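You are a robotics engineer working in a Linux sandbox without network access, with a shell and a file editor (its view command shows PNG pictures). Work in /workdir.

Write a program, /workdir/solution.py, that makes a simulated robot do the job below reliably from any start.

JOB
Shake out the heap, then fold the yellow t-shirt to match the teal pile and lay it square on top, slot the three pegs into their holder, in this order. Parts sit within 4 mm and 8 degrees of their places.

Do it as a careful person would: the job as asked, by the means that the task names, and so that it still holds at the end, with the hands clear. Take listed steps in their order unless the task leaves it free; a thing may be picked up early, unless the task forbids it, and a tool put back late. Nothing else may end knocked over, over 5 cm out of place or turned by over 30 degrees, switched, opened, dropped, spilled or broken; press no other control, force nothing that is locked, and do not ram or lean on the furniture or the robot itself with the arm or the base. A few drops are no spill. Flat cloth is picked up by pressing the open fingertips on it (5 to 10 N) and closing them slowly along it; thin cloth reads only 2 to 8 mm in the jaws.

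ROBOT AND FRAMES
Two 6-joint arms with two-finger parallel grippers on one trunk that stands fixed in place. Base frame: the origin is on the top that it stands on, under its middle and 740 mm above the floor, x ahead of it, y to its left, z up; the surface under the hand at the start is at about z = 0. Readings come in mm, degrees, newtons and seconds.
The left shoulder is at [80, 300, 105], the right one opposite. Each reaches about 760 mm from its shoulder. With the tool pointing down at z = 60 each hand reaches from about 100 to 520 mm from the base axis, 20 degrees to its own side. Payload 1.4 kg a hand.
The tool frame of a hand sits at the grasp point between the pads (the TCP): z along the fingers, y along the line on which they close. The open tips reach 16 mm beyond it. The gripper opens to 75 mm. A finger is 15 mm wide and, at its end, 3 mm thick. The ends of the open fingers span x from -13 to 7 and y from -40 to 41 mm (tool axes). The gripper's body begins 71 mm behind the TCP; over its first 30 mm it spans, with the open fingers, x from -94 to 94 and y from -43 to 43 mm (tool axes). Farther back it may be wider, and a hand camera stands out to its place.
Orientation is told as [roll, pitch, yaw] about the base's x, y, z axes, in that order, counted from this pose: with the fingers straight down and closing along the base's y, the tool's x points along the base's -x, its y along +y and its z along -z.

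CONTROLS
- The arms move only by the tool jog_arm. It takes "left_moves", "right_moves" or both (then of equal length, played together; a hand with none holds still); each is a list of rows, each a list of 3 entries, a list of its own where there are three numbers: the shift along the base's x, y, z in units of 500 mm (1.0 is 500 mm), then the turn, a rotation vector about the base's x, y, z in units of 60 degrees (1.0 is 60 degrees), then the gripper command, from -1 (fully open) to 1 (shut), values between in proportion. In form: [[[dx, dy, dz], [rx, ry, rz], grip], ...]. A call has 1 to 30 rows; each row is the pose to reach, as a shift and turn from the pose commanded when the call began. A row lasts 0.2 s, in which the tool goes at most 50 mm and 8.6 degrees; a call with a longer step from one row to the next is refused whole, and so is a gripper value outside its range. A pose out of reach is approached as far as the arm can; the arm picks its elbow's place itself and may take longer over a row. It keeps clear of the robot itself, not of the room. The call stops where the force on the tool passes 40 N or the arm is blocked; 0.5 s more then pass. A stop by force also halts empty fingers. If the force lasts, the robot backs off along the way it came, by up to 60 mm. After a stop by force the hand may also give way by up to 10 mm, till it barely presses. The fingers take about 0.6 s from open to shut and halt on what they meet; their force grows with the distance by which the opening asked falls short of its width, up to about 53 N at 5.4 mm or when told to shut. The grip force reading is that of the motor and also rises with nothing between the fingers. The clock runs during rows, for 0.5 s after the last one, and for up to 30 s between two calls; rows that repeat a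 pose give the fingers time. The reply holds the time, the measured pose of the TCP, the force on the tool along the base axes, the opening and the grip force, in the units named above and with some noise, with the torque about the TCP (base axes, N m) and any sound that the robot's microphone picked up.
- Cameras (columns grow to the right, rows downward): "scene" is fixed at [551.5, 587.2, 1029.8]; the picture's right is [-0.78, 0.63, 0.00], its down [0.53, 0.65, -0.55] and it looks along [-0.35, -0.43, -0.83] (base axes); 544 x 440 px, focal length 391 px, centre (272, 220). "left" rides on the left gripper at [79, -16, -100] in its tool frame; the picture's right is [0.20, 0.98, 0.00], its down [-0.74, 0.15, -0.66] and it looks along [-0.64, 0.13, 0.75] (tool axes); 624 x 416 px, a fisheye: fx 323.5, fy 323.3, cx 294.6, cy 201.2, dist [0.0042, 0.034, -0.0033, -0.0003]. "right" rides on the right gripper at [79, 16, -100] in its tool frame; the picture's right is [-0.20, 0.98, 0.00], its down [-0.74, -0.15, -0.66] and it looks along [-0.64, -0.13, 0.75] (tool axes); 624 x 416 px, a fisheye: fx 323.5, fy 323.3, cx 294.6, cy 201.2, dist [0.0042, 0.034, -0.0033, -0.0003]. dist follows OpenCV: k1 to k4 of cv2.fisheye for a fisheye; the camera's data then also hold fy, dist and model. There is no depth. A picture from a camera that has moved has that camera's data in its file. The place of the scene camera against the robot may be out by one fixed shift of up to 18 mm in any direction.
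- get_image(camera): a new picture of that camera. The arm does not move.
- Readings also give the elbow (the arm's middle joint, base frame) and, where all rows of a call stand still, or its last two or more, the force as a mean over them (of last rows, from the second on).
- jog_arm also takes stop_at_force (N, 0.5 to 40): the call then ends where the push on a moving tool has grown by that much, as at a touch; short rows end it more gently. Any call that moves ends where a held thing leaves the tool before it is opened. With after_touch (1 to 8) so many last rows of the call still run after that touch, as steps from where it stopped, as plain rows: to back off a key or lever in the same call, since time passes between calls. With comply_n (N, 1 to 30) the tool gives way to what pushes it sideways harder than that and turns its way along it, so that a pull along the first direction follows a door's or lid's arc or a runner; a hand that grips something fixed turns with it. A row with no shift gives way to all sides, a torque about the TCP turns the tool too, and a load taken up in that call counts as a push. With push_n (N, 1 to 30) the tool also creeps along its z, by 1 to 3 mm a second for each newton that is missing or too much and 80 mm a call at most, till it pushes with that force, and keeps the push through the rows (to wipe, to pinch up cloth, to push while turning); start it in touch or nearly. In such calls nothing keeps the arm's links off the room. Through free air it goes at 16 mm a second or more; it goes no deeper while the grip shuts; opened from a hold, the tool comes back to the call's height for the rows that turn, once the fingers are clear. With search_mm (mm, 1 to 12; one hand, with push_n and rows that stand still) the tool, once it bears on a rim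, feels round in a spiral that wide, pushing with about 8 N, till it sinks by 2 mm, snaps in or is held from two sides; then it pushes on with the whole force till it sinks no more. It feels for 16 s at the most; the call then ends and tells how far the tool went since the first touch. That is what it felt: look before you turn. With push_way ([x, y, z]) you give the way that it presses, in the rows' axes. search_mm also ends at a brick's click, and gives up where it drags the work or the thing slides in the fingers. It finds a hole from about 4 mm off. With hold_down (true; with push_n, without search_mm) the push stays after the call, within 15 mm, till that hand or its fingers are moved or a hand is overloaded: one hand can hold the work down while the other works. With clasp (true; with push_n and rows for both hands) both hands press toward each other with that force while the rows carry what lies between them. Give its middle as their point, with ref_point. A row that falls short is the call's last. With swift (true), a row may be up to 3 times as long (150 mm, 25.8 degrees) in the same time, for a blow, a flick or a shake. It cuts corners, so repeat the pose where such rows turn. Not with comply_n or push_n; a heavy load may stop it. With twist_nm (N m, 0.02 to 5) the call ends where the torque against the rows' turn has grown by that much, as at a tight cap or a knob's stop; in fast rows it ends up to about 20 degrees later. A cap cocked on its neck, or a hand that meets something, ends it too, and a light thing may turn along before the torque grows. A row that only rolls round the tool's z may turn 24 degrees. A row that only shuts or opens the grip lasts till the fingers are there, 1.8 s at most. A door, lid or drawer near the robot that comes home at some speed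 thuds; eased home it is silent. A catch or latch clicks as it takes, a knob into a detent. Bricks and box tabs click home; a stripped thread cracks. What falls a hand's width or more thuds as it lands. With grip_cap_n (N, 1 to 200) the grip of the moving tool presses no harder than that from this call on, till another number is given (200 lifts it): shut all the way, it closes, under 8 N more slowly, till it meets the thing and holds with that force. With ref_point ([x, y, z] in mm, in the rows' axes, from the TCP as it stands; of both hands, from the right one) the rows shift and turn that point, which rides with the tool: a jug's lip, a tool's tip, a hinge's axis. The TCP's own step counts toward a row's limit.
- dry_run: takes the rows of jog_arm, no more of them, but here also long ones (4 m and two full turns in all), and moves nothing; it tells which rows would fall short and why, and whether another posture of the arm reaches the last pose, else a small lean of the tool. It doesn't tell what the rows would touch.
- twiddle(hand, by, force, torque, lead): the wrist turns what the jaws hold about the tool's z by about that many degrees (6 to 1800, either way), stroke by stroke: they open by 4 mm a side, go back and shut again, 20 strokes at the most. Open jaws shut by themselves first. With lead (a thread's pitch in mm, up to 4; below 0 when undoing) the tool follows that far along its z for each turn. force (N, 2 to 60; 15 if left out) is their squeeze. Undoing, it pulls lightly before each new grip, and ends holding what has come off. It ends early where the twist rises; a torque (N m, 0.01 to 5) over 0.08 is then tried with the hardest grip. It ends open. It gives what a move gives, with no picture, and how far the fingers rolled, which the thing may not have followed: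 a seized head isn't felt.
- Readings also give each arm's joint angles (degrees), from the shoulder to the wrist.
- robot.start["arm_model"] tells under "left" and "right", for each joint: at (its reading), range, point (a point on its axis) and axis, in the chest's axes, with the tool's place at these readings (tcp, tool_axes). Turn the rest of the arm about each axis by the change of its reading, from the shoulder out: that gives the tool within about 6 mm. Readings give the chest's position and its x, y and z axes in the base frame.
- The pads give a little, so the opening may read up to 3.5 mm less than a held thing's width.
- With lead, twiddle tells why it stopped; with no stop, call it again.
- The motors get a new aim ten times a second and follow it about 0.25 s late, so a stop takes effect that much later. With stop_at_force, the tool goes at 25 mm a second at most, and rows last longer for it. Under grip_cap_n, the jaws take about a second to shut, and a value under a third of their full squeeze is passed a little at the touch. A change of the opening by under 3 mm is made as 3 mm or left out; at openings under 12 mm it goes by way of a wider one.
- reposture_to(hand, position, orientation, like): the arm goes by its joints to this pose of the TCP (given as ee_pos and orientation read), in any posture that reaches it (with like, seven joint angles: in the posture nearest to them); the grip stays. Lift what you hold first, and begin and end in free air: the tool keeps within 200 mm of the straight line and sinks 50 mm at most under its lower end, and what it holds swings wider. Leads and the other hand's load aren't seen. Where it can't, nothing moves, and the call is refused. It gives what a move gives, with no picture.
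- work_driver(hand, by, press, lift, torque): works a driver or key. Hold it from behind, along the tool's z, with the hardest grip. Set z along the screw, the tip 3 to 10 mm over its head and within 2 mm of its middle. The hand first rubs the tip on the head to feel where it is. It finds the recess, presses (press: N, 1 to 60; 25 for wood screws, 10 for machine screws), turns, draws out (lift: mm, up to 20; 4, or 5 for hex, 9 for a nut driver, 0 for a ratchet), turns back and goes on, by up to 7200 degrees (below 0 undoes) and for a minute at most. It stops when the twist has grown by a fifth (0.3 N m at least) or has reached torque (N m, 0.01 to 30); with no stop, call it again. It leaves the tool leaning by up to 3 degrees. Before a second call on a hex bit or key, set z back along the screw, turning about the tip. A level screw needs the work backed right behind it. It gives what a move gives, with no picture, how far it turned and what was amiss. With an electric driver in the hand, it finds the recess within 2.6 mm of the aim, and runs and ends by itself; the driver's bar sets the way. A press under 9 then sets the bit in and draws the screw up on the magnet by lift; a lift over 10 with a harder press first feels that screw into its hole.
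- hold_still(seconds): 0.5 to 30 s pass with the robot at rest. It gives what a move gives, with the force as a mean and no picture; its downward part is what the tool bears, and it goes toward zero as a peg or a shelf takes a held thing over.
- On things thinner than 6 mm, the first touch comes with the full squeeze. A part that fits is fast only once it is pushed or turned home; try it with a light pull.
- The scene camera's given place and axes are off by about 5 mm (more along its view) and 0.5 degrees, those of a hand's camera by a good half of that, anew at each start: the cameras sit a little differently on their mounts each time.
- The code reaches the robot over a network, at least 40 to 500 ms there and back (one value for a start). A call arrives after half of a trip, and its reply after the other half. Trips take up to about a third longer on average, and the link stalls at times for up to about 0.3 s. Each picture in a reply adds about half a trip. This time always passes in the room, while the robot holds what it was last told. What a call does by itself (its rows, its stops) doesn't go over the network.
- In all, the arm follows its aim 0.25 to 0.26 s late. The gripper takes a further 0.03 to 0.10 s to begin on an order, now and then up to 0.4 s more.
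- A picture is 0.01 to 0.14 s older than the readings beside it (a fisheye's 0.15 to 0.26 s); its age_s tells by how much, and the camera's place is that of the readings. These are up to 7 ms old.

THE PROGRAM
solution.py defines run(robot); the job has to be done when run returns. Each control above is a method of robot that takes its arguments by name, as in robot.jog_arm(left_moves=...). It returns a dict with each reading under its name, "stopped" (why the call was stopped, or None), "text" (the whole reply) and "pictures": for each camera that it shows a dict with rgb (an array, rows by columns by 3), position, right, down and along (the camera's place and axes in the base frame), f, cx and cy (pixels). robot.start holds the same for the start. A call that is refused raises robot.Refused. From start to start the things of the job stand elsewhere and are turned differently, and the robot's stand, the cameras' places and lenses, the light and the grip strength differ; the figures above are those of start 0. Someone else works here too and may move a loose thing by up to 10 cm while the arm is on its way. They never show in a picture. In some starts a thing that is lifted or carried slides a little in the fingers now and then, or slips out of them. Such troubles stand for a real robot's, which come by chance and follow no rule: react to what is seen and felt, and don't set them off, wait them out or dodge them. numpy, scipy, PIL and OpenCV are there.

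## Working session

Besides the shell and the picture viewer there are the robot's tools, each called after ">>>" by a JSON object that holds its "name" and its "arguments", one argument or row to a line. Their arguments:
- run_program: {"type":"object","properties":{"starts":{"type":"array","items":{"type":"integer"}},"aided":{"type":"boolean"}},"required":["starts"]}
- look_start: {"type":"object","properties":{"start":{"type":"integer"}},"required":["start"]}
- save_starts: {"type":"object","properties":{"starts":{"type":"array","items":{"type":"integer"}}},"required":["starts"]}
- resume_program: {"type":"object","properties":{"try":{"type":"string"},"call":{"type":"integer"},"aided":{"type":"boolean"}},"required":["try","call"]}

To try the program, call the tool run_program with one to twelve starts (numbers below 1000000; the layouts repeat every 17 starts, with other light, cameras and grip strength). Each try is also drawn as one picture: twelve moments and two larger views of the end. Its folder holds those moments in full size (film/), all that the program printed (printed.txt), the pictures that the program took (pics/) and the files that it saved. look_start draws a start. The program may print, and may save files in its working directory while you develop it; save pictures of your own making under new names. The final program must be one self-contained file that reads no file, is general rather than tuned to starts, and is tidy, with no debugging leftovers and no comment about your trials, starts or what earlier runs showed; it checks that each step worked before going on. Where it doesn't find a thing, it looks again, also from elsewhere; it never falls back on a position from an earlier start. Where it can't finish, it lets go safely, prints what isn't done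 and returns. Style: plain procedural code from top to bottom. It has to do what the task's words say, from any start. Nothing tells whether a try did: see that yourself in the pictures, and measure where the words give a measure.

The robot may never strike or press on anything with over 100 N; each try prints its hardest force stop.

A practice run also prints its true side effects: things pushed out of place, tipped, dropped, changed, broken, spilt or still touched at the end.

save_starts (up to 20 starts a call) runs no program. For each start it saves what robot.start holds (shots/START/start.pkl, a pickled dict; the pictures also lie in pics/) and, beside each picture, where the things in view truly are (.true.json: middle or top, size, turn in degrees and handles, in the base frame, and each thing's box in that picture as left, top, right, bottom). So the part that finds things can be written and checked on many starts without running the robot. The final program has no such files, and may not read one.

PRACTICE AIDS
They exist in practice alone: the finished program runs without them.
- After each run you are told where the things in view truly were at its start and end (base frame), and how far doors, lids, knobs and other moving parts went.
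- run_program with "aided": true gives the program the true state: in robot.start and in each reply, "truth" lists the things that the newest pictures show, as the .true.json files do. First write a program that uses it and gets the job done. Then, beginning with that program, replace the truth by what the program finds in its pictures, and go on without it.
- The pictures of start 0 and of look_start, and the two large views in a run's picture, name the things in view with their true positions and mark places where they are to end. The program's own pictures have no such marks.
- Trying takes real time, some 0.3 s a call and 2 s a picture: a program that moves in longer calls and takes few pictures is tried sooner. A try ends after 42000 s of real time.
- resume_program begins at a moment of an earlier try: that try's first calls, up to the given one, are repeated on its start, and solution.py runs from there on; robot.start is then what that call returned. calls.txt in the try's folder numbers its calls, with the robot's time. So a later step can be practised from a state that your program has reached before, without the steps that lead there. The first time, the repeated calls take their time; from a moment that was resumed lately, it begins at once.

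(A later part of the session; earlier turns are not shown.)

>>> {"name": "run_program", "arguments": {
  "starts": [1,4,8,13,15,16,12,2,3,5,0,6],
  "aided": true
}}

```text
start 1: the program ran to its end; ended at 319 s after 184 calls; force stops 0; side effects: none; picture: runs/021_start1/film.png
truly, at the start (base frame, mm): yellow t-shirt middle [347.0, 174.0, 33.0], its own corners (two of the hem, then the upper outer ends) [[412.0, 177.0, 2.0], [357.0, 179.0, 1.0], [319.0, 272.0, 1.0], [404.0, 96.0, 6.0]], the middle of its top edge [265.0, 180.0, 2.0], 20% lying open; peg holder middle [500.0, -392.0, 8.0], turned 86.0 degrees; red peg middle [501.0, -587.0, 17.0], turned 93.0 degrees; red peg middle [498.0, -540.0, 17.0], turned 93.0 degrees; red peg middle [496.0, -493.0, 17.0], turned 93.0 degrees; folded teal t-shirt middle [275.0, -494.0, 39.0], turned 96.0 degrees; folded teal t-shirt middle [274.0, -501.0, 18.0], turned 93.0 degrees; laundry board middle [278.0, -497.0, 4.0], turned 95.0 degrees; checked napkin middle [223.0, -722.0, 25.0], its own corners [[254.0, -725.0, 1.0], [195.0, -649.0, 5.0], [148.0, -725.0, 39.0], [313.0, -754.0, 2.0]], 20% lying open; clothes peg board middle [498.0, -540.0, 4.0], turned 93.0 degrees
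truly, at the end (base frame, mm): yellow t-shirt middle [262.0, -519.0, 60.0], its own corners (two of the hem, then the upper outer ends) [[254.0, -560.0, 51.0], [201.0, -408.0, 55.0], [202.0, -490.0, 58.0], [260.0, -621.0, 10.0]], the middle of its top edge [189.0, -487.0, 53.0], 31% lying open; peg holder middle [499.0, -399.0, 8.0], turned 85.0 degrees; red peg middle [501.0, -587.0, 17.0], turned 93.0 degrees; red peg middle [499.0, -400.0, 17.0], turned 85.0 degrees; red peg middle [502.0, -369.0, 17.0], turned 85.0 degrees; folded teal t-shirt middle [275.0, -494.0, 39.0], turned 96.0 degrees; folded teal t-shirt middle [275.0, -501.0, 18.0], turned 93.0 degrees; laundry board middle [278.0, -497.0, 4.0], turned 95.0 degrees; checked napkin middle [223.0, -722.0, 25.0], its own corners [[254.0, -725.0, 1.0], [196.0, -653.0, 1.0], [148.0, -725.0, 39.0], [313.0, -754.0, 2.0]], 19% lying open; clothes peg board middle [499.0, -540.0, 4.0], turned 93.0 degrees
STOPPED the holder or a peg is not in sight

start 4: the program ran to its end; ended at 301 s after 226 calls; force stops 0; side effects: none; picture: runs/021_start4/film.png
truly, at the start (base frame, mm): yellow t-shirt middle [347.0, 174.0, 33.0], its own corners (two of the hem, then the upper outer ends) [[412.0, 177.0, 2.0], [357.0, 179.0, 1.0], [319.0, 272.0, 1.0], [404.0, 96.0, 6.0]], the middle of its top edge [265.0, 180.0, 2.0], 20% lying open; peg holder middle [497.0, -395.0, 8.0], turned 90.0 degrees; red peg middle [499.0, -588.0, 17.0], turned 90.0 degrees; red peg middle [499.0, -541.0, 17.0], turned 90.0 degrees; red peg middle [499.0, -494.0, 17.0], turned 90.0 degrees; folded teal t-shirt middle [277.0, -469.0, 39.0], turned 95.0 degrees; folded teal t-shirt middle [276.0, -475.0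, 18.0], turned 93.0 degrees; laundry board middle [280.0, -471.0, 4.0], turned 94.0 degrees; checked napkin middle [223.0, -722.0, 25.0], its own corners [[254.0, -725.0, 1.0], [195.0, -649.0, 5.0], [148.0, -725.0, 39.0], [313.0, -754.0, 2.0]], 20% lying open; clothes peg board middle [499.0, -541.0, 4.0], turned 90.0 degrees
truly, at the end (base frame, mm): yellow t-shirt middle [292.0, -312.0, 25.0], its own corners (two of the hem, then the upper outer ends) [[402.0, -135.0, 2.0], [390.0, -268.0, 2.0], [160.0, -402.0, 9.0], [330.0, -239.0, 6.0]], the middle of its top edge [310.0, -405.0, 51.0], 36% lying open; peg holder middle [497.0, -395.0, 8.0], turned 90.0 degrees; red peg middle [499.0, -588.0, 17.0], turned 90.0 degrees; red peg middle [499.0, -541.0, 17.0], turned 90.0 degrees; red peg middle [482.0, -307.0, 9.0], turned 90.0 degrees; folded teal t-shirt middle [343.0, -453.0, 39.0], turned 93.0 degrees; folded teal t-shirt middle [332.0, -460.0, 18.0], turned 88.0 degrees; clothes peg board middle [499.0, -541.0, 4.0], turned 90.0 degrees; laundry board middle [282.0, -470.0, 4.0], turned 94.0 degrees
Trying again, as the cloth slipped from the fingers
Trying again, as the cloth slipped from the fingers
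Trying again, as the fingers do not get hold of the cloth
STOPPED the shirt does not come to lie flat
Trying again, as the holder is not where it was seen
Trying again, as the holder is not where it was seen
Trying again, as the holder is not where it was seen
Trying again, as the holder is not where it was seen
STOPPED not all pegs are in the holder

start 8: the program ran to its end; ended at 228 s after 175 calls; force stops 0; side effects: none; picture: runs/021_start8/film.png
truly, at the start (base frame, mm): yellow t-shirt middle [347.0, 174.0, 33.0], its own corners (two of the hem, then the upper outer ends) [[412.0, 177.0, 2.0], [357.0, 179.0, 1.0], [319.0, 272.0, 1.0], [404.0, 96.0, 6.0]], the middle of its top edge [265.0, 180.0, 2.0], 20% lying open; peg holder middle [497.0, -396.0, 8.0], turned 86.0 degrees; red peg middle [497.0, -587.0, 17.0], turned 90.0 degrees; red peg middle [497.0, -540.0, 17.0], turned 90.0 degrees; red peg middle [497.0, -493.0, 17.0], turned 90.0 degrees; folded teal t-shirt middle [284.0, -476.0, 39.0], turned 95.0 degrees; folded teal t-shirt middle [283.0, -482.0, 18.0], turned 92.0 degrees; laundry board middle [287.0, -479.0, 4.0], turned 93.0 degrees; checked napkin middle [223.0, -722.0, 25.0], its own corners [[254.0, -725.0, 1.0], [195.0, -649.0, 5.0], [148.0, -725.0, 39.0], [313.0, -754.0, 2.0]], 20% lying open; clothes peg board middle [497.0, -540.0, 4.0], turned 90.0 degrees
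truly, at the end (base frame, mm): yellow t-shirt middle [388.0, -46.0, 6.0], its own corners (two of the hem, then the upper outer ends) [[187.0, -218.0, 2.0], [164.0, -30.0, 32.0], [525.0, 25.0, 13.0], [472.0, -149.0, 8.0]], the middle of its top edge [579.0, 15.0, 2.0], 70% lying open; peg holder middle [497.0, -400.0, 8.0], turned 87.0 degrees; red peg middle [497.0, -587.0, 17.0], turned 90.0 degrees; red peg middle [496.0, -399.0, 17.0], turned 87.0 degrees; red peg middle [499.0, -371.0, 17.0], turned 87.0 degrees; folded teal t-shirt middle [284.0, -476.0, 39.0], turned 95.0 degrees; folded teal t-shirt middle [283.0, -482.0, 18.0], turned 92.0 degrees; laundry board middle [287.0, -479.0, 4.0], turned 93.0 degrees; checked napkin middle [223.0, -722.0, 25.0], its own corners [[254.0, -725.0, 1.0], [195.0, -649.0, 5.0], [148.0, -725.0, 39.0], [313.0, -754.0, 2.0]], 20% lying open; clothes peg board middle [497.0, -540.0, 4.0], turned 90.0 degrees
STOPPED the fingers do not get hold of the cloth
STOPPED the holder or a peg is not in sight

start 13: the program ran to its end; ended at 310 s after 191 calls; force stops 0; side effects: none; picture: runs/021_start13/film.png
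truly, at the start (base frame, mm): yellow t-shirt middle [347.0, 174.0, 33.0], its own corners (two of the hem, then the upper outer ends) [[412.0, 177.0, 2.0], [357.0, 179.0, 1.0], [319.0, 272.0, 1.0], [404.0, 96.0, 6.0]], the middle of its top edge [265.0, 180.0, 2.0], 20% lying open; peg holder middle [505.0, -397.0, 8.0], turned 88.0 degrees; red peg middle [489.0, -597.0, 17.0], turned 89.0 degrees; red peg middle [489.0, -550.0, 17.0], turned 89.0 degrees; red peg middle [490.0, -503.0, 17.0], turned 89.0 degrees; folded teal t-shirt middle [279.0, -495.0, 39.0], turned 89.0 degrees; folded teal t-shirt middle [280.0, -497.0, 18.0], turned 87.0 degrees; laundry board middle [281.0, -498.0, 4.0], turned 88.0 degrees; checked napkin middle [223.0, -722.0, 25.0], its own corners [[254.0, -725.0, 1.0], [195.0, -649.0, 5.0], [148.0, -725.0, 39.0], [313.0, -754.0, 2.0]], 20% lying open; clothes peg board middle [489.0, -550.0, 4.0], turned 89.0 degrees
truly, at the end (base frame, mm): yellow t-shirt middle [274.0, -504.0, 67.0], its own corners (two of the hem, then the upper outer ends) [[173.0, -588.0, 15.0], [223.0, -424.0, 66.0], [211.0, -495.0, 56.0], [242.0, -550.0, 65.0]], the middle of its top edge [186.0, -470.0, 51.0], 28% lying open; peg holder middle [506.0, -405.0, 8.0], turned 87.0 degrees; red peg middle [489.0, -597.0, 17.0], turned 89.0 degrees; red peg middle [507.0, -405.0, 17.0], turned 86.0 degrees; red peg middle [508.0, -374.0, 17.0], turned 87.0 degrees
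STOPPED the peg holder is not in sight

start 15: the program ran to its end; ended at 359 s after 254 calls; force stops 0; side effects: none; picture: runs/021_start15/film.png
truly, at the start (base frame, mm): yellow t-shirt middle [347.0, 174.0, 33.0], its own corners (two of the hem, then the upper outer ends) [[412.0, 177.0, 2.0], [357.0, 179.0, 1.0], [319.0, 272.0, 1.0], [404.0, 96.0, 6.0]], the middle of its top edge [265.0, 180.0, 2.0], 20% lying open; peg holder middle [497.0, -395.0, 8.0], turned 90.0 degrees; red peg middle [497.0, -587.0, 17.0], turned 90.0 degrees; red peg middle [497.0, -540.0, 17.0], turned 90.0 degrees; red peg middle [497.0, -493.0, 17.0], turned 90.0 degrees; folded teal t-shirt middle [290.0, -496.0, 39.0], turned 89.0 degrees; folded teal t-shirt middle [291.0, -498.0, 18.0], turned 87.0 degrees; laundry board middle [292.0, -499.0, 4.0], turned 88.0 degrees; checked napkin middle [223.0, -722.0, 25.0], its own corners [[254.0, -725.0, 1.0], [195.0, -649.0, 5.0], [148.0, -725.0, 39.0], [313.0, -754.0, 2.0]], 20% lying open; clothes peg board middle [497.0, -540.0, 4.0], turned 90.0 degrees
truly, at the end (base frame, mm): yellow t-shirt middle [315.0, -490.0, 63.0], its own corners (two of the hem, then the upper outer ends) [[290.0, -611.0, 9.0], [286.0, -399.0, 16.0], [282.0, -511.0, 56.0], [277.0, -544.0, 58.0]], the middle of its top edge [200.0, -433.0, 51.0], 32% lying open; peg holder middle [496.0, -413.0, 8.0], turned 88.0 degrees; red peg middle [495.0, -442.0, 17.0], turned 88.0 degrees; red peg middle [497.0, -413.0, 17.0], turned 89.0 degrees; red peg middle [497.0, -382.0, 17.0], turned 88.0 degrees; clothes peg board middle [497.0, -540.0, 4.0], turned 90.0 degrees; folded teal t-shirt middle [290.0, -496.0, 39.0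], turned 89.0 degrees; folded teal t-shirt middle [291.0, -498.0, 18.0], turned 87.0 degrees; laundry board middle [292.0, -499.0, 4.0], turned 88.0 degrees
Trying again, as the holder is not where it was seen
STOPPED not all pegs are in the holder

start 16: the program ran to its end; ended at 349 s after 261 calls; force stops 1, the hardest at 40 N; side effects: none; picture: runs/021_start16/film.png
truly, at the start (base frame, mm): yellow t-shirt middle [347.0, 174.0, 33.0], its own corners (two of the hem, then the upper outer ends) [[412.0, 177.0, 2.0], [357.0, 179.0, 1.0], [319.0, 272.0, 1.0], [404.0, 96.0, 6.0]], the middle of its top edge [265.0, 180.0, 2.0], 20% lying open; peg holder middle [497.0, -395.0, 8.0], turned 90.0 degrees; red peg middle [507.0, -586.0, 17.0], turned 89.0 degrees; red peg middle [508.0, -539.0, 17.0], turned 89.0 degrees; red peg middle [508.0, -492.0, 17.0], turned 89.0 degrees; folded teal t-shirt middle [274.0, -451.0, 39.0], turned 97.0 degrees; folded teal t-shirt middle [274.0, -458.0, 18.0], turned 95.0 degrees; laundry board middle [278.0, -453.0, 4.0], turned 96.0 degrees; checked napkin middle [223.0, -722.0, 25.0], its own corners [[254.0, -725.0, 1.0], [195.0, -649.0, 5.0], [148.0, -725.0, 39.0], [313.0, -754.0, 2.0]], 20% lying open; clothes peg board middle [508.0, -539.0, 4.0], turned 89.0 degrees
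truly, at the end (base frame, mm): yellow t-shirt middle [281.0, -483.0, 60.0], its own corners (two of the hem, then the upper outer ends) [[220.0, -590.0, 2.0], [266.0, -370.0, 60.0], [240.0, -485.0, 60.0], [218.0, -539.0, 64.0]], the middle of its top edge [166.0, -449.0, 52.0], 31% lying open; peg holder middle [497.0, -410.0, 8.0], turned 91.0 degrees; red peg middle [507.0, -586.0, 17.0], turned 89.0 degrees; red peg middle [496.0, -409.0, 17.0], turned 91.0 degrees; red peg middle [499.0, -440.0, 17.0], turned 91.0 degrees; clothes peg board middle [508.0, -539.0, 4.0], turned 89.0 degrees; folded teal t-shirt middle [277.0, -460.0, 18.0], turned 95.0 degrees; folded teal t-shirt middle [278.0, -452.0, 39.0], turned 98.0 degrees; laundry board middle [278.0, -453.0, 4.0], turned 96.0 degrees; checked napkin middle [223.0, -722.0, 25.0], its own corners [[254.0, -725.0, 1.0], [195.0, -649.0, 5.0], [148.0, -725.0, 39.0], [313.0, -754.0, 2.0]], 20% lying open
STOPPED not all pegs are in the holder

start 12: the program ran to its end; ended at 290 s after 188 calls; force stops 0; side effects: none; picture: runs/021_start12/film.png
truly, at the start (base frame, mm): yellow t-shirt middle [347.0, 324.0, 33.0], its own corners (two of the hem, then the upper outer ends) [[412.0, 327.0, 2.0], [357.0, 329.0, 1.0], [319.0, 422.0, 1.0], [404.0, 246.0, 6.0]], the middle of its top edge [265.0, 330.0, 2.0], 20% lying open; peg holder middle [513.0, -240.0, 8.0], turned 84.0 degrees; red peg middle [509.0, -446.0, 17.0], turned 88.0 degrees; red peg middle [511.0, -399.0, 17.0], turned 88.0 degrees; red peg middle [512.0, -352.0, 17.0], turned 88.0 degrees; folded teal t-shirt middle [280.0, -321.0, 39.0], turned 92.0 degrees; folded teal t-shirt middle [282.0, -325.0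, 18.0], turned 89.0 degrees; laundry board middle [283.0, -324.0, 4.0], turned 91.0 degrees; clothes peg board middle [511.0, -399.0, 4.0], turned 88.0 degrees; checked napkin middle [223.0, -572.0, 25.0], its own corners [[254.0, -575.0, 1.0], [195.0, -499.0, 5.0], [148.0, -575.0, 39.0], [313.0, -604.0, 2.0]], 20% lying open
truly, at the end (base frame, mm): yellow t-shirt middle [390.0, 11.0, 6.0], its own corners (two of the hem, then the upper outer ends) [[225.0, -193.0, 2.0], [161.0, 3.0, 21.0], [463.0, 56.0, 26.0], [505.0, -93.0, 2.0]], the middle of its top edge [563.0, 111.0, 2.0], 70% lying open; peg holder middle [513.0, -243.0, 8.0], turned 83.0 degrees; red peg middle [512.0, -272.0, 17.0], turned 83.0 degrees; red peg middle [513.0, -242.0, 17.0], turned 83.0 degrees; red peg middle [518.0, -214.0, 17.0], turned 83.0 degrees; clothes peg board middle [511.0, -399.0, 4.0], turned 88.0 degrees; folded teal t-shirt middle [280.0, -321.0, 39.0], turned 92.0 degrees; folded teal t-shirt middle [282.0, -325.0, 18.0], turned 89.0 degrees; laundry board middle [283.0, -324.0, 4.0], turned 91.0 degrees; checked napkin middle [223.0, -572.0, 25.0], its own corners [[254.0, -575.0, 1.0], [195.0, -499.0, 5.0], [148.0, -575.0, 39.0], [313.0, -604.0, 2.0]], 20% lying open
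STOPPED the fingers do not get hold of the cloth

start 2: the program ran to its end; ended at 359 s after 202 calls; force stops 0; side effects: none; picture: runs/021_start2/film.png
truly, at the start (base frame, mm): yellow t-shirt middle [357.0, 186.0, 33.0], its own corners (two of the hem, then the upper outer ends) [[292.0, 183.0, 2.0], [347.0, 181.0, 1.0], [385.0, 88.0, 1.0], [300.0, 264.0, 6.0]], the middle of its top edge [439.0, 180.0, 2.0], 20% lying open; peg holder middle [494.0, -391.0, 8.0], turned 91.0 degrees; red peg middle [490.0, -585.0, 17.0], turned 87.0 degrees; red peg middle [493.0, -538.0, 17.0], turned 87.0 degrees; red peg middle [495.0, -491.0, 17.0], turned 87.0 degrees; folded teal t-shirt middle [284.0, -519.0, 39.0], turned 90.0 degrees; folded teal t-shirt middle [285.0, -522.0, 18.0], turned 88.0 degrees; laundry board middle [287.0, -522.0, 4.0], turned 89.0 degrees; checked napkin middle [223.0, -722.0, 25.0], its own corners [[254.0, -725.0, 1.0], [195.0, -649.0, 5.0], [148.0, -725.0, 39.0], [313.0, -754.0, 2.0]], 20% lying open; clothes peg board middle [493.0, -538.0, 4.0], turned 87.0 degrees
truly, at the end (base frame, mm): yellow t-shirt middle [307.0, -498.0, 61.0], its own corners (two of the hem, then the upper outer ends) [[238.0, -624.0, 33.0], [257.0, -431.0, 51.0], [253.0, -498.0, 54.0], [232.0, -551.0, 55.0]], the middle of its top edge [175.0, -466.0, 51.0], 33% lying open; peg holder middle [494.0, -392.0, 8.0], turned 91.0 degrees; red peg middle [490.0, -585.0, 17.0], turned 87.0 degrees; red peg middle [478.0, -295.0, 9.0], turned 91.0 degrees; red peg middle [495.0, -362.0, 17.0], turned 91.0 degrees; checked napkin middle [223.0, -722.0, 25.0], its own corners [[254.0, -725.0, 1.0], [195.0, -649.0, 5.0],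 [148.0, -725.0, 39.0], [313.0, -754.0, 2.0]], 20% lying open
Trying again, as the holder is not where it was seen
STOPPED the peg holder is not in sight

start 3: the program ran to its end; ended at 359 s after 245 calls; force stops 0; side effects: tee is still touched; picture: runs/021_start3/film.png
truly, at the start (base frame, mm): yellow t-shirt middle [357.0, 186.0, 33.0], its own corners (two of the hem, then the upper outer ends) [[292.0, 183.0, 2.0], [347.0, 181.0, 1.0], [385.0, 88.0, 1.0], [300.0, 264.0, 6.0]], the middle of its top edge [439.0, 180.0, 2.0], 20% lying open; peg holder middle [493.0, -392.0, 8.0], turned 84.0 degrees; red peg middle [497.0, -587.0, 17.0], turned 90.0 degrees; red peg middle [497.0, -540.0, 17.0], turned 90.0 degrees; red peg middle [497.0, -493.0, 17.0], turned 90.0 degrees; folded teal t-shirt middle [282.0, -498.0, 39.0], turned 91.0 degrees; folded teal t-shirt middle [284.0, -501.0, 18.0], turned 89.0 degrees; laundry board middle [285.0, -501.0, 4.0], turned 90.0 degrees; checked napkin middle [223.0, -722.0, 25.0], its own corners [[254.0, -725.0, 1.0], [195.0, -649.0, 5.0], [148.0, -725.0, 39.0], [313.0, -754.0, 2.0]], 20% lying open; clothes peg board middle [497.0, -540.0, 4.0], turned 90.0 degrees; goods board middle [282.0, 325.0, -236.0], turned 90.0 degrees; seeder beak board middle [257.0, -625.0, -232.0], turned 90.0 degrees; cup board middle [337.0, 130.0, -225.0], turned 90.0 degrees; seeder cover board middle [257.0, -365.0, -230.0], turned 90.0 degrees
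truly, at the end (base frame, mm): yellow t-shirt middle [293.0, 408.0, 24.0], its own corners (two of the hem, then the upper outer ends) [[136.0, 515.0, 145.0], [111.0, 302.0, 1.0], [400.0, 368.0, 28.0], [401.0, 379.0, 9.0]], the middle of its top edge [466.0, 342.0, 2.0], 40% lying open; peg holder middle [494.0, -391.0, 8.0], turned 83.0 degrees; red peg middle [480.0, -301.0, 9.0], turned 82.0 degrees; red peg middle [498.0, -362.0, 17.0], turned 83.0 degrees; red peg middle [492.0, -422.0, 17.0], turned 83.0 degrees; clothes peg board middle [497.0, -540.0, 4.0], turned 90.0 degrees; folded teal t-shirt middle [282.0, -498.0, 39.0], turned 91.0 degrees; folded teal t-shirt middle [284.0, -501.0, 18.0], turned 89.0 degrees; laundry board middle [285.0, -501.0, 4.0], turned 90.0 degrees; seeder cover board middle [257.0, -365.0, -230.0], turned 90.0 degrees; tasting tray middle [247.0, -105.0, -224.0], turned 90.0 degrees; mould tube middle [367.0, -130.0, -347.0], turned 90.0 degrees
STOPPED the cloth slipped from the fingers
Trying again, as the peg does not go into its slot
Trying again, as the holder is not where it was seen
STOPPED not all pegs are in the holder

start 5: the program ran to its end; ended at 353 s after 235 calls; force stops 0; side effects: none; picture: runs/021_start5/film.png
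truly, at the start (base frame, mm): yellow t-shirt middle [357.0, 186.0, 33.0], its own corners (two of the hem, then the upper outer ends) [[292.0, 183.0, 2.0], [347.0, 181.0, 1.0], [385.0, 88.0, 1.0], [300.0, 264.0, 6.0]], the middle of its top edge [439.0, 180.0, 2.0], 20% lying open; peg holder middle [497.0, -395.0, 8.0], turned 90.0 degrees; red peg middle [505.0, -593.0, 17.0], turned 95.0 degrees; red peg middle [500.0, -546.0, 17.0], turned 95.0 degrees; red peg middle [496.0, -500.0, 17.0], turned 95.0 degrees; folded teal t-shirt middle [282.0, -486.0, 39.0], turned 89.0 degrees; folded teal t-shirt middle [284.0, -488.0, 18.0], turned 87.0 degrees; laundry board middle [285.0, -489.0, 4.0], turned 88.0 degrees; checked napkin middle [223.0, -722.0, 25.0], its own corners [[254.0, -725.0, 1.0], [195.0, -649.0, 5.0], [148.0, -725.0, 39.0], [313.0, -754.0, 2.0]], 20% lying open; clothes peg board middle [500.0, -546.0, 4.0], turned 95.0 degrees
truly, at the end (base frame, mm): yellow t-shirt middle [378.0, -6.0, 13.0], its own corners (two of the hem, then the upper outer ends) [[156.0, -55.0, 8.0], [174.0, 61.0, 10.0], [452.0, 185.0, 4.0], [484.0, -14.0, 44.0]], the middle of its top edge [567.0, -23.0, 2.0], 52% lying open; peg holder middle [496.0, -395.0, 8.0], turned 90.0 degrees; red peg middle [505.0, -593.0, 17.0], turned 95.0 degrees; red peg middle [496.0, -425.0, 17.0], turned 89.0 degrees; red peg middle [496.0, -366.0, 17.0], turned 90.0 degrees; clothes peg board middle [500.0, -546.0, 4.0], turned 95.0 degrees; folded teal t-shirt middle [284.0, -488.0, 18.0], turned 87.0 degrees; folded teal t-shirt middle [282.0, -486.0, 39.0], turned 89.0 degrees; laundry board middle [285.0, -489.0, 4.0], turned 88.0 degrees; checked napkin middle [223.0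, -722.0, 25.0], its own corners [[254.0, -725.0, 1.0], [195.0, -649.0, 5.0], [148.0, -725.0, 39.0], [313.0, -754.0, 2.0]], 20% lying open
STOPPED the fingers do not get hold of the cloth
Trying again, as the holder is not where it was seen
Trying again, as the peg does not go into its slot
STOPPED not all pegs are in the holder

start 0: the program ran to its end; ended at 391 s after 263 calls; force stops 0; side effects: none; picture: runs/021_start0/film.png
truly, at the start (base frame, mm): yellow t-shirt middle [357.0, 336.0, 33.0], its own corners (two of the hem, then the upper outer ends) [[292.0, 333.0, 2.0], [347.0, 331.0, 1.0], [385.0, 238.0, 1.0], [300.0, 414.0, 6.0]], the middle of its top edge [439.0, 330.0, 2.0], 20% lying open; peg holder middle [497.0, -245.0, 8.0], turned 90.0 degrees; red peg middle [495.0, -444.0, 17.0], turned 80.0 degrees; red peg middle [503.0, -398.0, 17.0], turned 80.0 degrees; red peg middle [511.0, -351.0, 17.0], turned 80.0 degrees; folded teal t-shirt middle [282.0, -361.0, 39.0], turned 92.0 degrees; folded teal t-shirt middle [283.0, -365.0, 18.0], turned 90.0 degrees; laundry board middle [285.0, -364.0, 4.0], turned 91.0 degrees; clothes peg board middle [503.0, -398.0, 4.0], turned 80.0 degrees; checked napkin middle [223.0, -572.0, 25.0], its own corners [[254.0, -575.0, 1.0], [195.0, -499.0, 5.0], [148.0, -575.0, 39.0], [313.0, -604.0, 2.0]], 20% lying open
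truly, at the end (base frame, mm): yellow t-shirt middle [335.0, -350.0, 65.0], its own corners (two of the hem, then the upper outer ends) [[343.0, -386.0, 51.0], [277.0, -227.0, 2.0], [351.0, -378.0, 99.0], [329.0, -359.0, 85.0]], the middle of its top edge [293.0, -326.0, 72.0], 25% lying open; peg holder middle [496.0, -249.0, 8.0], turned 88.0 degrees; red peg middle [496.0, -279.0, 17.0], turned 88.0 degrees; red peg middle [497.0, -249.0, 17.0], turned 88.0 degrees; red peg middle [498.0, -219.0, 17.0], turned 88.0 degrees; clothes peg board middle [503.0, -398.0, 4.0], turned 80.0 degrees; folded teal t-shirt middle [282.0, -361.0, 39.0], turned 92.0 degrees; folded teal t-shirt middle [283.0, -365.0, 18.0], turned 90.0 degrees; laundry board middle [285.0, -364.0, 4.0], turned 91.0 degrees; checked napkin middle [223.0, -572.0, 25.0], its own corners [[254.0, -575.0, 1.0], [195.0, -499.0, 5.0], [148.0, -575.0, 39.0], [313.0, -604.0, 2.0]], 20% lying open

start 6: the program ran to its end; ended at 341 s after 213 calls; force stops 0; side effects: none; picture: runs/021_start6/film.png
truly, at the start (base frame, mm): yellow t-shirt middle [357.0, 186.0, 33.0], its own corners (two of the hem, then the upper outer ends) [[292.0, 183.0, 2.0], [347.0, 181.0, 1.0], [385.0, 88.0, 1.0], [300.0, 264.0, 6.0]], the middle of its top edge [439.0, 180.0, 2.0], 20% lying open; peg holder middle [497.0, -395.0, 8.0], turned 90.0 degrees; red peg middle [497.0, -587.0, 17.0], turned 90.0 degrees; red peg middle [497.0, -540.0, 17.0], turned 90.0 degrees; red peg middle [497.0, -493.0, 17.0], turned 90.0 degrees; folded teal t-shirt middle [287.0, -481.0, 39.0], turned 87.0 degrees; folded teal t-shirt middle [288.0, -481.0, 18.0], turned 85.0 degrees; laundry board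 middle [289.0, -484.0, 4.0], turned 86.0 degrees; checked napkin middle [223.0, -722.0, 25.0], its own corners [[254.0, -725.0, 1.0], [195.0, -649.0, 5.0], [148.0, -725.0, 39.0], [313.0, -754.0, 2.0]], 20% lying open; clothes peg board middle [497.0, -540.0, 4.0], turned 90.0 degrees
truly, at the end (base frame, mm): yellow t-shirt middle [275.0, -494.0, 62.0], its own corners (two of the hem, then the upper outer ends) [[224.0, -571.0, 50.0], [251.0, -394.0, 59.0], [207.0, -467.0, 51.0], [209.0, -537.0, 58.0]], the middle of its top edge [156.0, -501.0, 10.0], 31% lying open; peg holder middle [497.0, -400.0, 8.0], turned 89.0 degrees; red peg middle [495.0, -430.0, 17.0], turned 89.0 degrees; red peg middle [497.0, -400.0, 17.0], turned 90.0 degrees; red peg middle [497.0, -371.0, 17.0], turned 90.0 degrees; clothes peg board middle [497.0, -540.0, 4.0], turned 90.0 degrees; folded teal t-shirt middle [287.0, -481.0, 39.0], turned 87.0 degrees; folded teal t-shirt middle [288.0, -481.0, 18.0], turned 85.0 degrees; laundry board middle [289.0, -484.0, 4.0], turned 86.0 degrees; checked napkin middle [223.0, -722.0, 25.0], its own corners [[254.0, -725.0, 1.0], [195.0, -649.0, 5.0], [148.0, -725.0, 39.0], [313.0, -754.0, 2.0]], 20% lying open
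```

```bash
cd /workdir; for s in 1 4 8 13 15 16 12 2 3 5 0 6; do echo "== $s"; grep -E "^  (hem|line|neckline|edges|packet|pile shift|stretch|stack)|MISS|SETBACK|STOPPED" runs/021_start$s/log.txt | sed 's/np.float64//g; s/array//g' | cut -c1-150 | tr '\n' '|' | sed 's/  */ /g'; echo; done
```

```text
== 1
 hem [386. 209.] -152.0 -148.4 fit 0.61 width 285.0 length 152.0| hem [309. 10.] 0.0 -1.1 fit 1.05 width 324.0 length 283.0| line [309. 8.] 1.7 width 327.0 length 276.0 filled 0.4| neckline 2.18 flat False| hem [164. 4.] 0.0 -0.7 fit 1.05 width 327.0 length 446.0| line [164. 3.] -0.6 width 324.0 length 444.0 filled 1.0| neckline 0.33 flat True| edges left [106. 73.]| edges right [ 90. 113.]| edges left [103. 77.]| packet [240. -7.] -2.2 188.0 241.0 fill 0.92| pile shift left guess [2. 4.] shift [-4. 12.] agreed 0.96| pile shift right guess [-14. 6.] shift [-8. 1.] agreed 0.96| stretch 30| stack {'left': (([296., 71.]), ([ 333., -425.])), 'right': (([291., -81.]), ([ 340., -583.]))} span 152.0 158.0 hang 151|STOPPED the holder or a peg is not in sight|
== 4
 hem [387. 281.] -152.0 -154.0 fit 0.86 width 287.0 length 170.0|SETBACK the cloth slipped from the fingers| hem [331. -57.] 0.0 6.0 fit 0.69 width 280.0 length 188.0| hem [245. 100.] -8.0 -8.5 fit 0.81 width 297.0 length 186.0| hem [563. 54.] -176.0 -176.8 fit 0.94 width 311.0 length 308.0| hem [ 325. -114.] 52.0 51.3 fit 0.86 width 349.0 length 382.0|MISS ['right']|SETBACK the cloth slipped from the fingers| hem [ 301. -331.] 124.0 118.2 fit 0.84 width 325.0 length 156.0|MISS ['left', 'right']|MISS ['left']|MISS ['left']|SETBACK the fingers do not get hold of the cloth|STOPPED the shirt does not come to lie flat|SETBACK the holder is not where it was seen|SETBACK the holder is not where it was seen|SETBACK the holder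 is not where it was seen|SETBACK the holder is not where it was seen|STOPPED not all pegs are in the holder|
== 8
 hem [314. 166.] 20.0 24.7 fit 0.6 width 284.0 length 155.0| hem [245. 45.] 0.0 -1.1 fit 1.05 width 322.0 length 314.0| line [245. 45.] -2.1 width 324.0 length 308.0 filled 0.53| neckline 3.23 flat False| hem [162. 35.] 0.0 -0.0 fit 1.05 width 330.0 length 455.0| line [162. 33.] 0.5 width 328.0 length 447.0 filled 1.0| neckline 0.29 flat True|MISS ['left']| edges left [76. 56.]|MISS ['left']|MISS ['left']|MISS ['left']|STOPPED the fingers do not get hold of the cloth|STOPPED the holder or a peg is not in sight|
== 13
 hem [307. 202.] 20.0 13.6 fit 0.55 width 278.0 length 158.0| hem [310. 33.] -4.0 -4.3 fit 1.05 width 310.0 length 282.0| line [309. 29.] -2.2 width 317.0 length 269.0 filled 0.38| neckline 5.74 flat False| hem [180. -6.] 0.0 2.1 fit 1.05 width 320.0 length 444.0| line [180. -10.] 3.6 width 316.0 length 439.0 filled 1.0| neckline 0.42 flat True| edges left [91. 67.]| edges right [ 84. 106.]| edges left [104. 73.]|MISS ['right']| packet [267. -15.] 3.5 200.0 231.0 fill 0.84| pile shift left guess [-4. -2.] shift [ 3. -16.] agreed 0.95| pile shift right guess [ 7. 10.] shift [ 2. -8.] agreed 0.98| stretch 16| stack {'left': (([315., 64.]), ([ 352., -438.])), 'right': (([338., -70.]), ([ 354., -580.]))} span 136.0 142.0 hang 164|STOPPED the peg holder is not in sight|
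== 15
 hem [304. 153.] 16.0 20.3 fit 0.6 width 286.0 length 165.0| hem [294. 39.] 0.0 -0.7 fit 1.05 width 314.0 length 284.0| line [294. 41.] -3.7 width 321.0 length 286.0 filled 0.39| neckline 2.8 flat False| hem [160. 17.] 0.0 2.0 fit 1.05 width 330.0 length 448.0| line [160. 13.] 2.1 width 326.0 length 441.0 filled 1.0| neckline 0.34 flat True| edges left [90. 66.]| edges right [88. 86.]| edges left [94. 70.]|MISS ['right']| packet [475. 25.] 4.6 220.0 201.0 fill 0.87| pile shift left guess [ 6. -22.] shift [ 1. -22.] agreed 0.95| pile shift right guess [ 3. -3.] shift [-10. 2.] agreed 0.97| stretch 7| stack {'left': (([388., 59.]), ([ 380., -452.])), 'right': (([410., -49.]), ([ 349., -565.]))} span 111.0 117.0 hang 188|SETBACK the holder is not where it was seen|STOPPED not all pegs are in the holder|
== 16
 hem [280. 106.] 80.0 75.4 fit 0.7 width 279.0 length 205.0| hem [256. 40.] -8.0 -6.4 fit 1.05 width 318.0 length 319.0| line [256. 40.] -5.3 width 325.0 length 304.0 filled 0.47| neckline 4.48 flat False| hem [139. -5.] 0.0 -2.4 fit 1.05 width 332.0 length 446.0| line [139. -3.] -0.1 width 324.0 length 445.0 filled 1.0| neckline 0.3 flat True|MISS ['right']| edges left [91. 67.]|MISS ['left']| edges right [85. 79.]| edges left [93. 69.]| packet [213. -7.] 5.6 233.0 207.0 fill 0.82| pile shift left guess [ 17. -10.] shift [ 14. -10.] agreed 0.93| pile shift right guess [23. 4.] shift [ 5. -8.] agreed 0.94| stretch 27| stack {'left': (([295., 55.]), ([ 376., -408.])), 'right': (([302., -62.]), ([ 352., -529.]))} span 117.0 124.0 hang 198|STOPPED not all pegs are in the holder|
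== 12
 hem [362. 412.] -136.0 -137.9 fit 0.9 width 296.0 length 159.0| hem [278. 35.] 8.0 8.2 fit 1.05 width 328.0 length 305.0| line [277. 42.] 3.0 width 319.0 length 288.0 filled 0.41| neckline 2.7 flat False| hem [153. 31.] 12.0 11.6 fit 1.05 width 327.0 length 453.0| line [154. 28.] 11.9 width 325.0 length 447.0 filled 1.0| neckline 0.29 flat True| edges left [71. 57.]|MISS ['left']|MISS ['left']|MISS ['left']|STOPPED the fingers do not get hold of the cloth|
== 2
 hem [442. 236.] 176.0 179.5 fit 0.67 width 285.0 length 194.0| hem [302. 28.] 4.0 1.9 fit 1.05 width 320.0 length 303.0| line [302. 38.] -5.7 width 321.0 length 297.0 filled 0.44| neckline 0.38 flat False| hem [332. 47.] 88.0 87.9 fit 1.01 width 316.0 length 293.0| line [331. 47.] 75.1 width 316.0 length 267.0 filled 0.25| hem [177. 12.] 0.0 1.8 fit 1.05 width 316.0 length 446.0| line [177. 10.] 3.2 width 314.0 length 444.0 filled 1.0| neckline 0.3 flat True| edges left [81. 71.]| edges right [92. 98.]| edges left [97. 81.]| packet [231. -10.] 10.4 243.0 222.0 fill 0.88| pile shift left guess [-10. -22.] shift [ 2. -28.] agreed 0.97| pile shift right guess [-3. -4.] shift [ -3. -10.] agreed 0.97|MISS ['right']| stretch 22| stack {'left': (([306., 53.]), ([ 390., -473.])), 'right': (([307., -58.]), ([ 367., -588.]))} span 111.0 117.0 hang 209|SETBACK the holder is not where it was seen|STOPPED the peg holder is not in sight|
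== 3
 hem [279. 140.] 52.0 51.8 fit 0.73 width 280.0 length 166.0| hem [262. -36.] 4.0 1.4 fit 1.05 width 320.0 length 313.0| line [262. -31.] -0.4 width 321.0 length 299.0 filled 0.48| neckline 0.45 flat False| hem [302. 18.] 88.0 91.2 fit 1.02 width 323.0 length 281.0| line [319. 18.] 94.6 width 309.0 length 294.0 filled 0.31| hem [144. -24.] 0.0 0.8 fit 1.05 width 308.0 length 449.0| line [144. -24.] 3.5 width 312.0 length 455.0 filled 1.0| neckline 0.31 flat True| edges left [71. 61.]|STOPPED the cloth slipped from the fingers|SETBACK the peg does not go into its slot|SETBACK the holder is not where it was seen|STOPPED not all pegs are in the holder|
== 5
 hem [360. 110.] 48.0 51.3 fit 0.6 width 277.0 length 155.0| hem [288. -2.] 4.0 3.3 fit 1.05 width 324.0 length 297.0| line [288. 6.] 0.6 width 328.0 length 294.0 filled 0.43| neckline 0.37 flat False| hem [316. 10.] 88.0 88.2 fit 0.99 width 314.0 length 287.0| line [321. 10.] 82.3 width 315.0 length 284.0 filled 0.23| hem [169. -22.] 0.0 -1.1 fit 1.05 width 328.0 length 454.0| line [169. -16.] -3.6 width 315.0 length 443.0 filled 1.0| neckline 0.28 flat True|MISS ['right', 'left']| edges right [75. 90.]|MISS ['right']|MISS ['right']|MISS ['right']|STOPPED the fingers do not get hold of the cloth|SETBACK the holder is not where it was seen|SETBACK the peg does not go into its slot|STOPPED not all pegs are in the holder|
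== 0
 hem [345. 252.] 44.0 49.4 fit 0.59 width 273.0 length 151.0| hem [243. 74.] 0.0 -1.1 fit 1.05 width 320.0 length 321.0| line [243. 76.] 0.3 width 327.0 length 326.0 filled 0.64| neckline 0.48 flat False| hem [313. -11.] 88.0 89.4 fit 1.03 width 308.0 length 304.0| line [310. -11.] 80.5 width 312.0 length 297.0 filled 0.24| hem [148. -21.] 12.0 13.0 fit 1.05 width 320.0 length 445.0| line [148. -19.] 12.4 width 315.0 length 441.0 filled 1.0| neckline 0.3 flat True| edges left [94. 74.]| edges right [103. 136.]| edges left [99. 82.]| packet [511. 82.] 16.1 196.0 242.0 fill 0.69| pile shift left guess [ 3. 24.] shift [-14. 39.] agreed 0.95| pile shift right guess [-1. 33.] shift [-3. 33.] agreed 0.97| stretch 22| stack {'left': (([414., 161.]), ([ 352., -288.])), 'right': (([465., 43.]), ([ 354., -423.]))} span 129.0 135.0 hang 168|
== 6
 hem [349. 124.] 44.0 49.9 fit 0.62 width 278.0 length 152.0|MISS ['left']| hem [276. -35.] 4.0 6.8 fit 1.05 width 324.0 length 313.0| line [276. -33.] 4.3 width 325.0 length 313.0 filled 0.53| neckline 0.39 flat False| hem [309. 21.] 88.0 91.4 fit 1.03 width 328.0 length 301.0| line [309. 21.] 83.2 width 330.0 length 292.0 filled 0.32| hem [148. -6.] 4.0 4.8 fit 1.05 width 320.0 length 458.0| line [148. -6.] 4.9 width 314.0 length 449.0 filled 1.0| neckline 0.37 flat True| edges left [103. 68.]| edges right [84. 77.]| edges left [102. 70.]| packet [172. -34.] -0.0 244.0 204.0 fill 0.81| pile shift left guess [-6. -2.] shift [-21. -7.] agreed 0.92| pile shift right guess [-18. -10.] shift [-18. 14.] agreed 0.98| stretch -9| stack {'left': (([240., 34.]), ([ 347., -425.])), 'right': (([252., -80.]), ([ 366., -534.]))} span 115.0 111.0 hang 195|
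```

```bash
cd /workdir && ls runs/021_start1 | tr '\n' ' '; STEP=2.6 python dev/sh2.py /tmp/a.jpg 'fold_.*scene|job_right|survey' runs/021_start{1,8,13,15,16,12}
```

```text
calls.txt film film.png log.pkl log.txt pics printed.txt solution.py v002_see_pile_scene.jpg v005_choose_lane.look_down_right.jpg v007_shake_out.see_shirt_scene.jpg v010_shake_out.take_heap.see_heap_left.jpg v012_shake_out.take_heap.take_left.jpg v013_shake_out.take_heap.take_right.jpg v027_shake_out.see_shirt_scene.jpg v030_shake_out.front_is_up.look_down_left.jpg v032_shake_out.lay_in_lane.take_hem_left.jpg v033_shake_out.lay_in_lane.take_hem_right.jpg v040_shake_out.see_shirt_scene.jpg v043_shake_out.front_is_up.look_down_left.jpg v045_fold_sides.fold_side.take_left.jpg v046_fold_sides.fold_side.take_right.jpg v052_fold_sides.see_shirt_scene.jpg v054_fold_sides.fold_side.take_right.jpg v055_fold_sides.fold_side.take_left.jpg v061_fold_sides.see_shirt_scene.jpg v064_survey.look_down_right.jpg v066_fold_in_half.take.pinch_left.jpg v067_fold_in_half.take.pinch_right.jpg v073_fold_in_half.see_shirt_scene.jpg v076_survey.look_down_left.jpg v078_stack.see_pile_scene.jpg v080_stack.shifts_at_pile_left.jpg v083_stack.shifts_at_pile_right.jpg v086_stack.take.pinch_left.jpg v087_stack.take.pinch_right.jpg v092_stack_scene.jpg v093_stack_left.jpg v094_stack_right.jpg v096_stack_scene.jpg v097_stack_left.jpg v098_stack_right.jpg v104_survey.look_down_right.jpg v106_job_scene.jpg v108_slot_pegs.find_holder_scene.jpg v110_slot_pegs.survey_pegs_right.jpg v112_slot_pegs.pick_peg_right.jpg v122_slot_pegs.insert_peg.see_held_peg_right.jpg v124_slot_pegs.insert_peg.see_held_peg_right.jpg v128_slot_pegs.insert_peg.see_held_peg_right.jpg v131_slot_pegs.insert_peg.see_held_peg_right.jpg v134_slot_pegs.insert_peg_right.jpg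 v138_slot_pegs.survey_pegs_right.jpg v140_slot_pegs.pick_peg_right.jpg v150_slot_pegs.insert_peg.see_held_peg_right.jpg v152_slot_pegs.insert_peg.see_held_peg_right.jpg v156_slot_pegs.insert_peg.see_held_peg_right.jpg v159_slot_pegs.insert_peg.see_held_peg_right.jpg v161_slot_pegs.insert_peg.see_held_peg_right.jpg v164_slot_pegs.insert_peg.see_held_peg_right.jpg v167_slot_pegs.insert_peg_right.jpg v171_slot_pegs.survey_pegs_right.jpg v173_slot_pegs.survey_pegs.find_holder_scene.jpg v175_slot_pegs.survey_pegs.find_holder_scene.jpg v177_slot_pegs.survey_pegs_right.jpg v179_slot_pegs.survey_pegs_right.jpg v181_slot_pegs.survey_pegs_right.jpg v183_slot_pegs.survey_pegs.find_holder_scene.jpg v184_job_scene.jpg 
```

```bash
cd /workdir && STEP=1.9 C=350,10 H=250,230 python dev/sh2.py /tmp/a.jpg 'front_is_up.*XX|fold_.*scene|survey.look_down' runs/021_start{1,13,15,16}; STEP=1.9 C=350,10 H=250,230 python dev/sh2.py /tmp/b.jpg 'fold_.*scene|survey.look_down' runs/021_start{2,0,6};  STEP=1.9 C=350,10 H=250,230 PER=2 python dev/sh2.py /tmp/c.jpg 'fold_.*scene|job_scene' runs/021_start{8,12,3,5}
```

```text
(no output)
```

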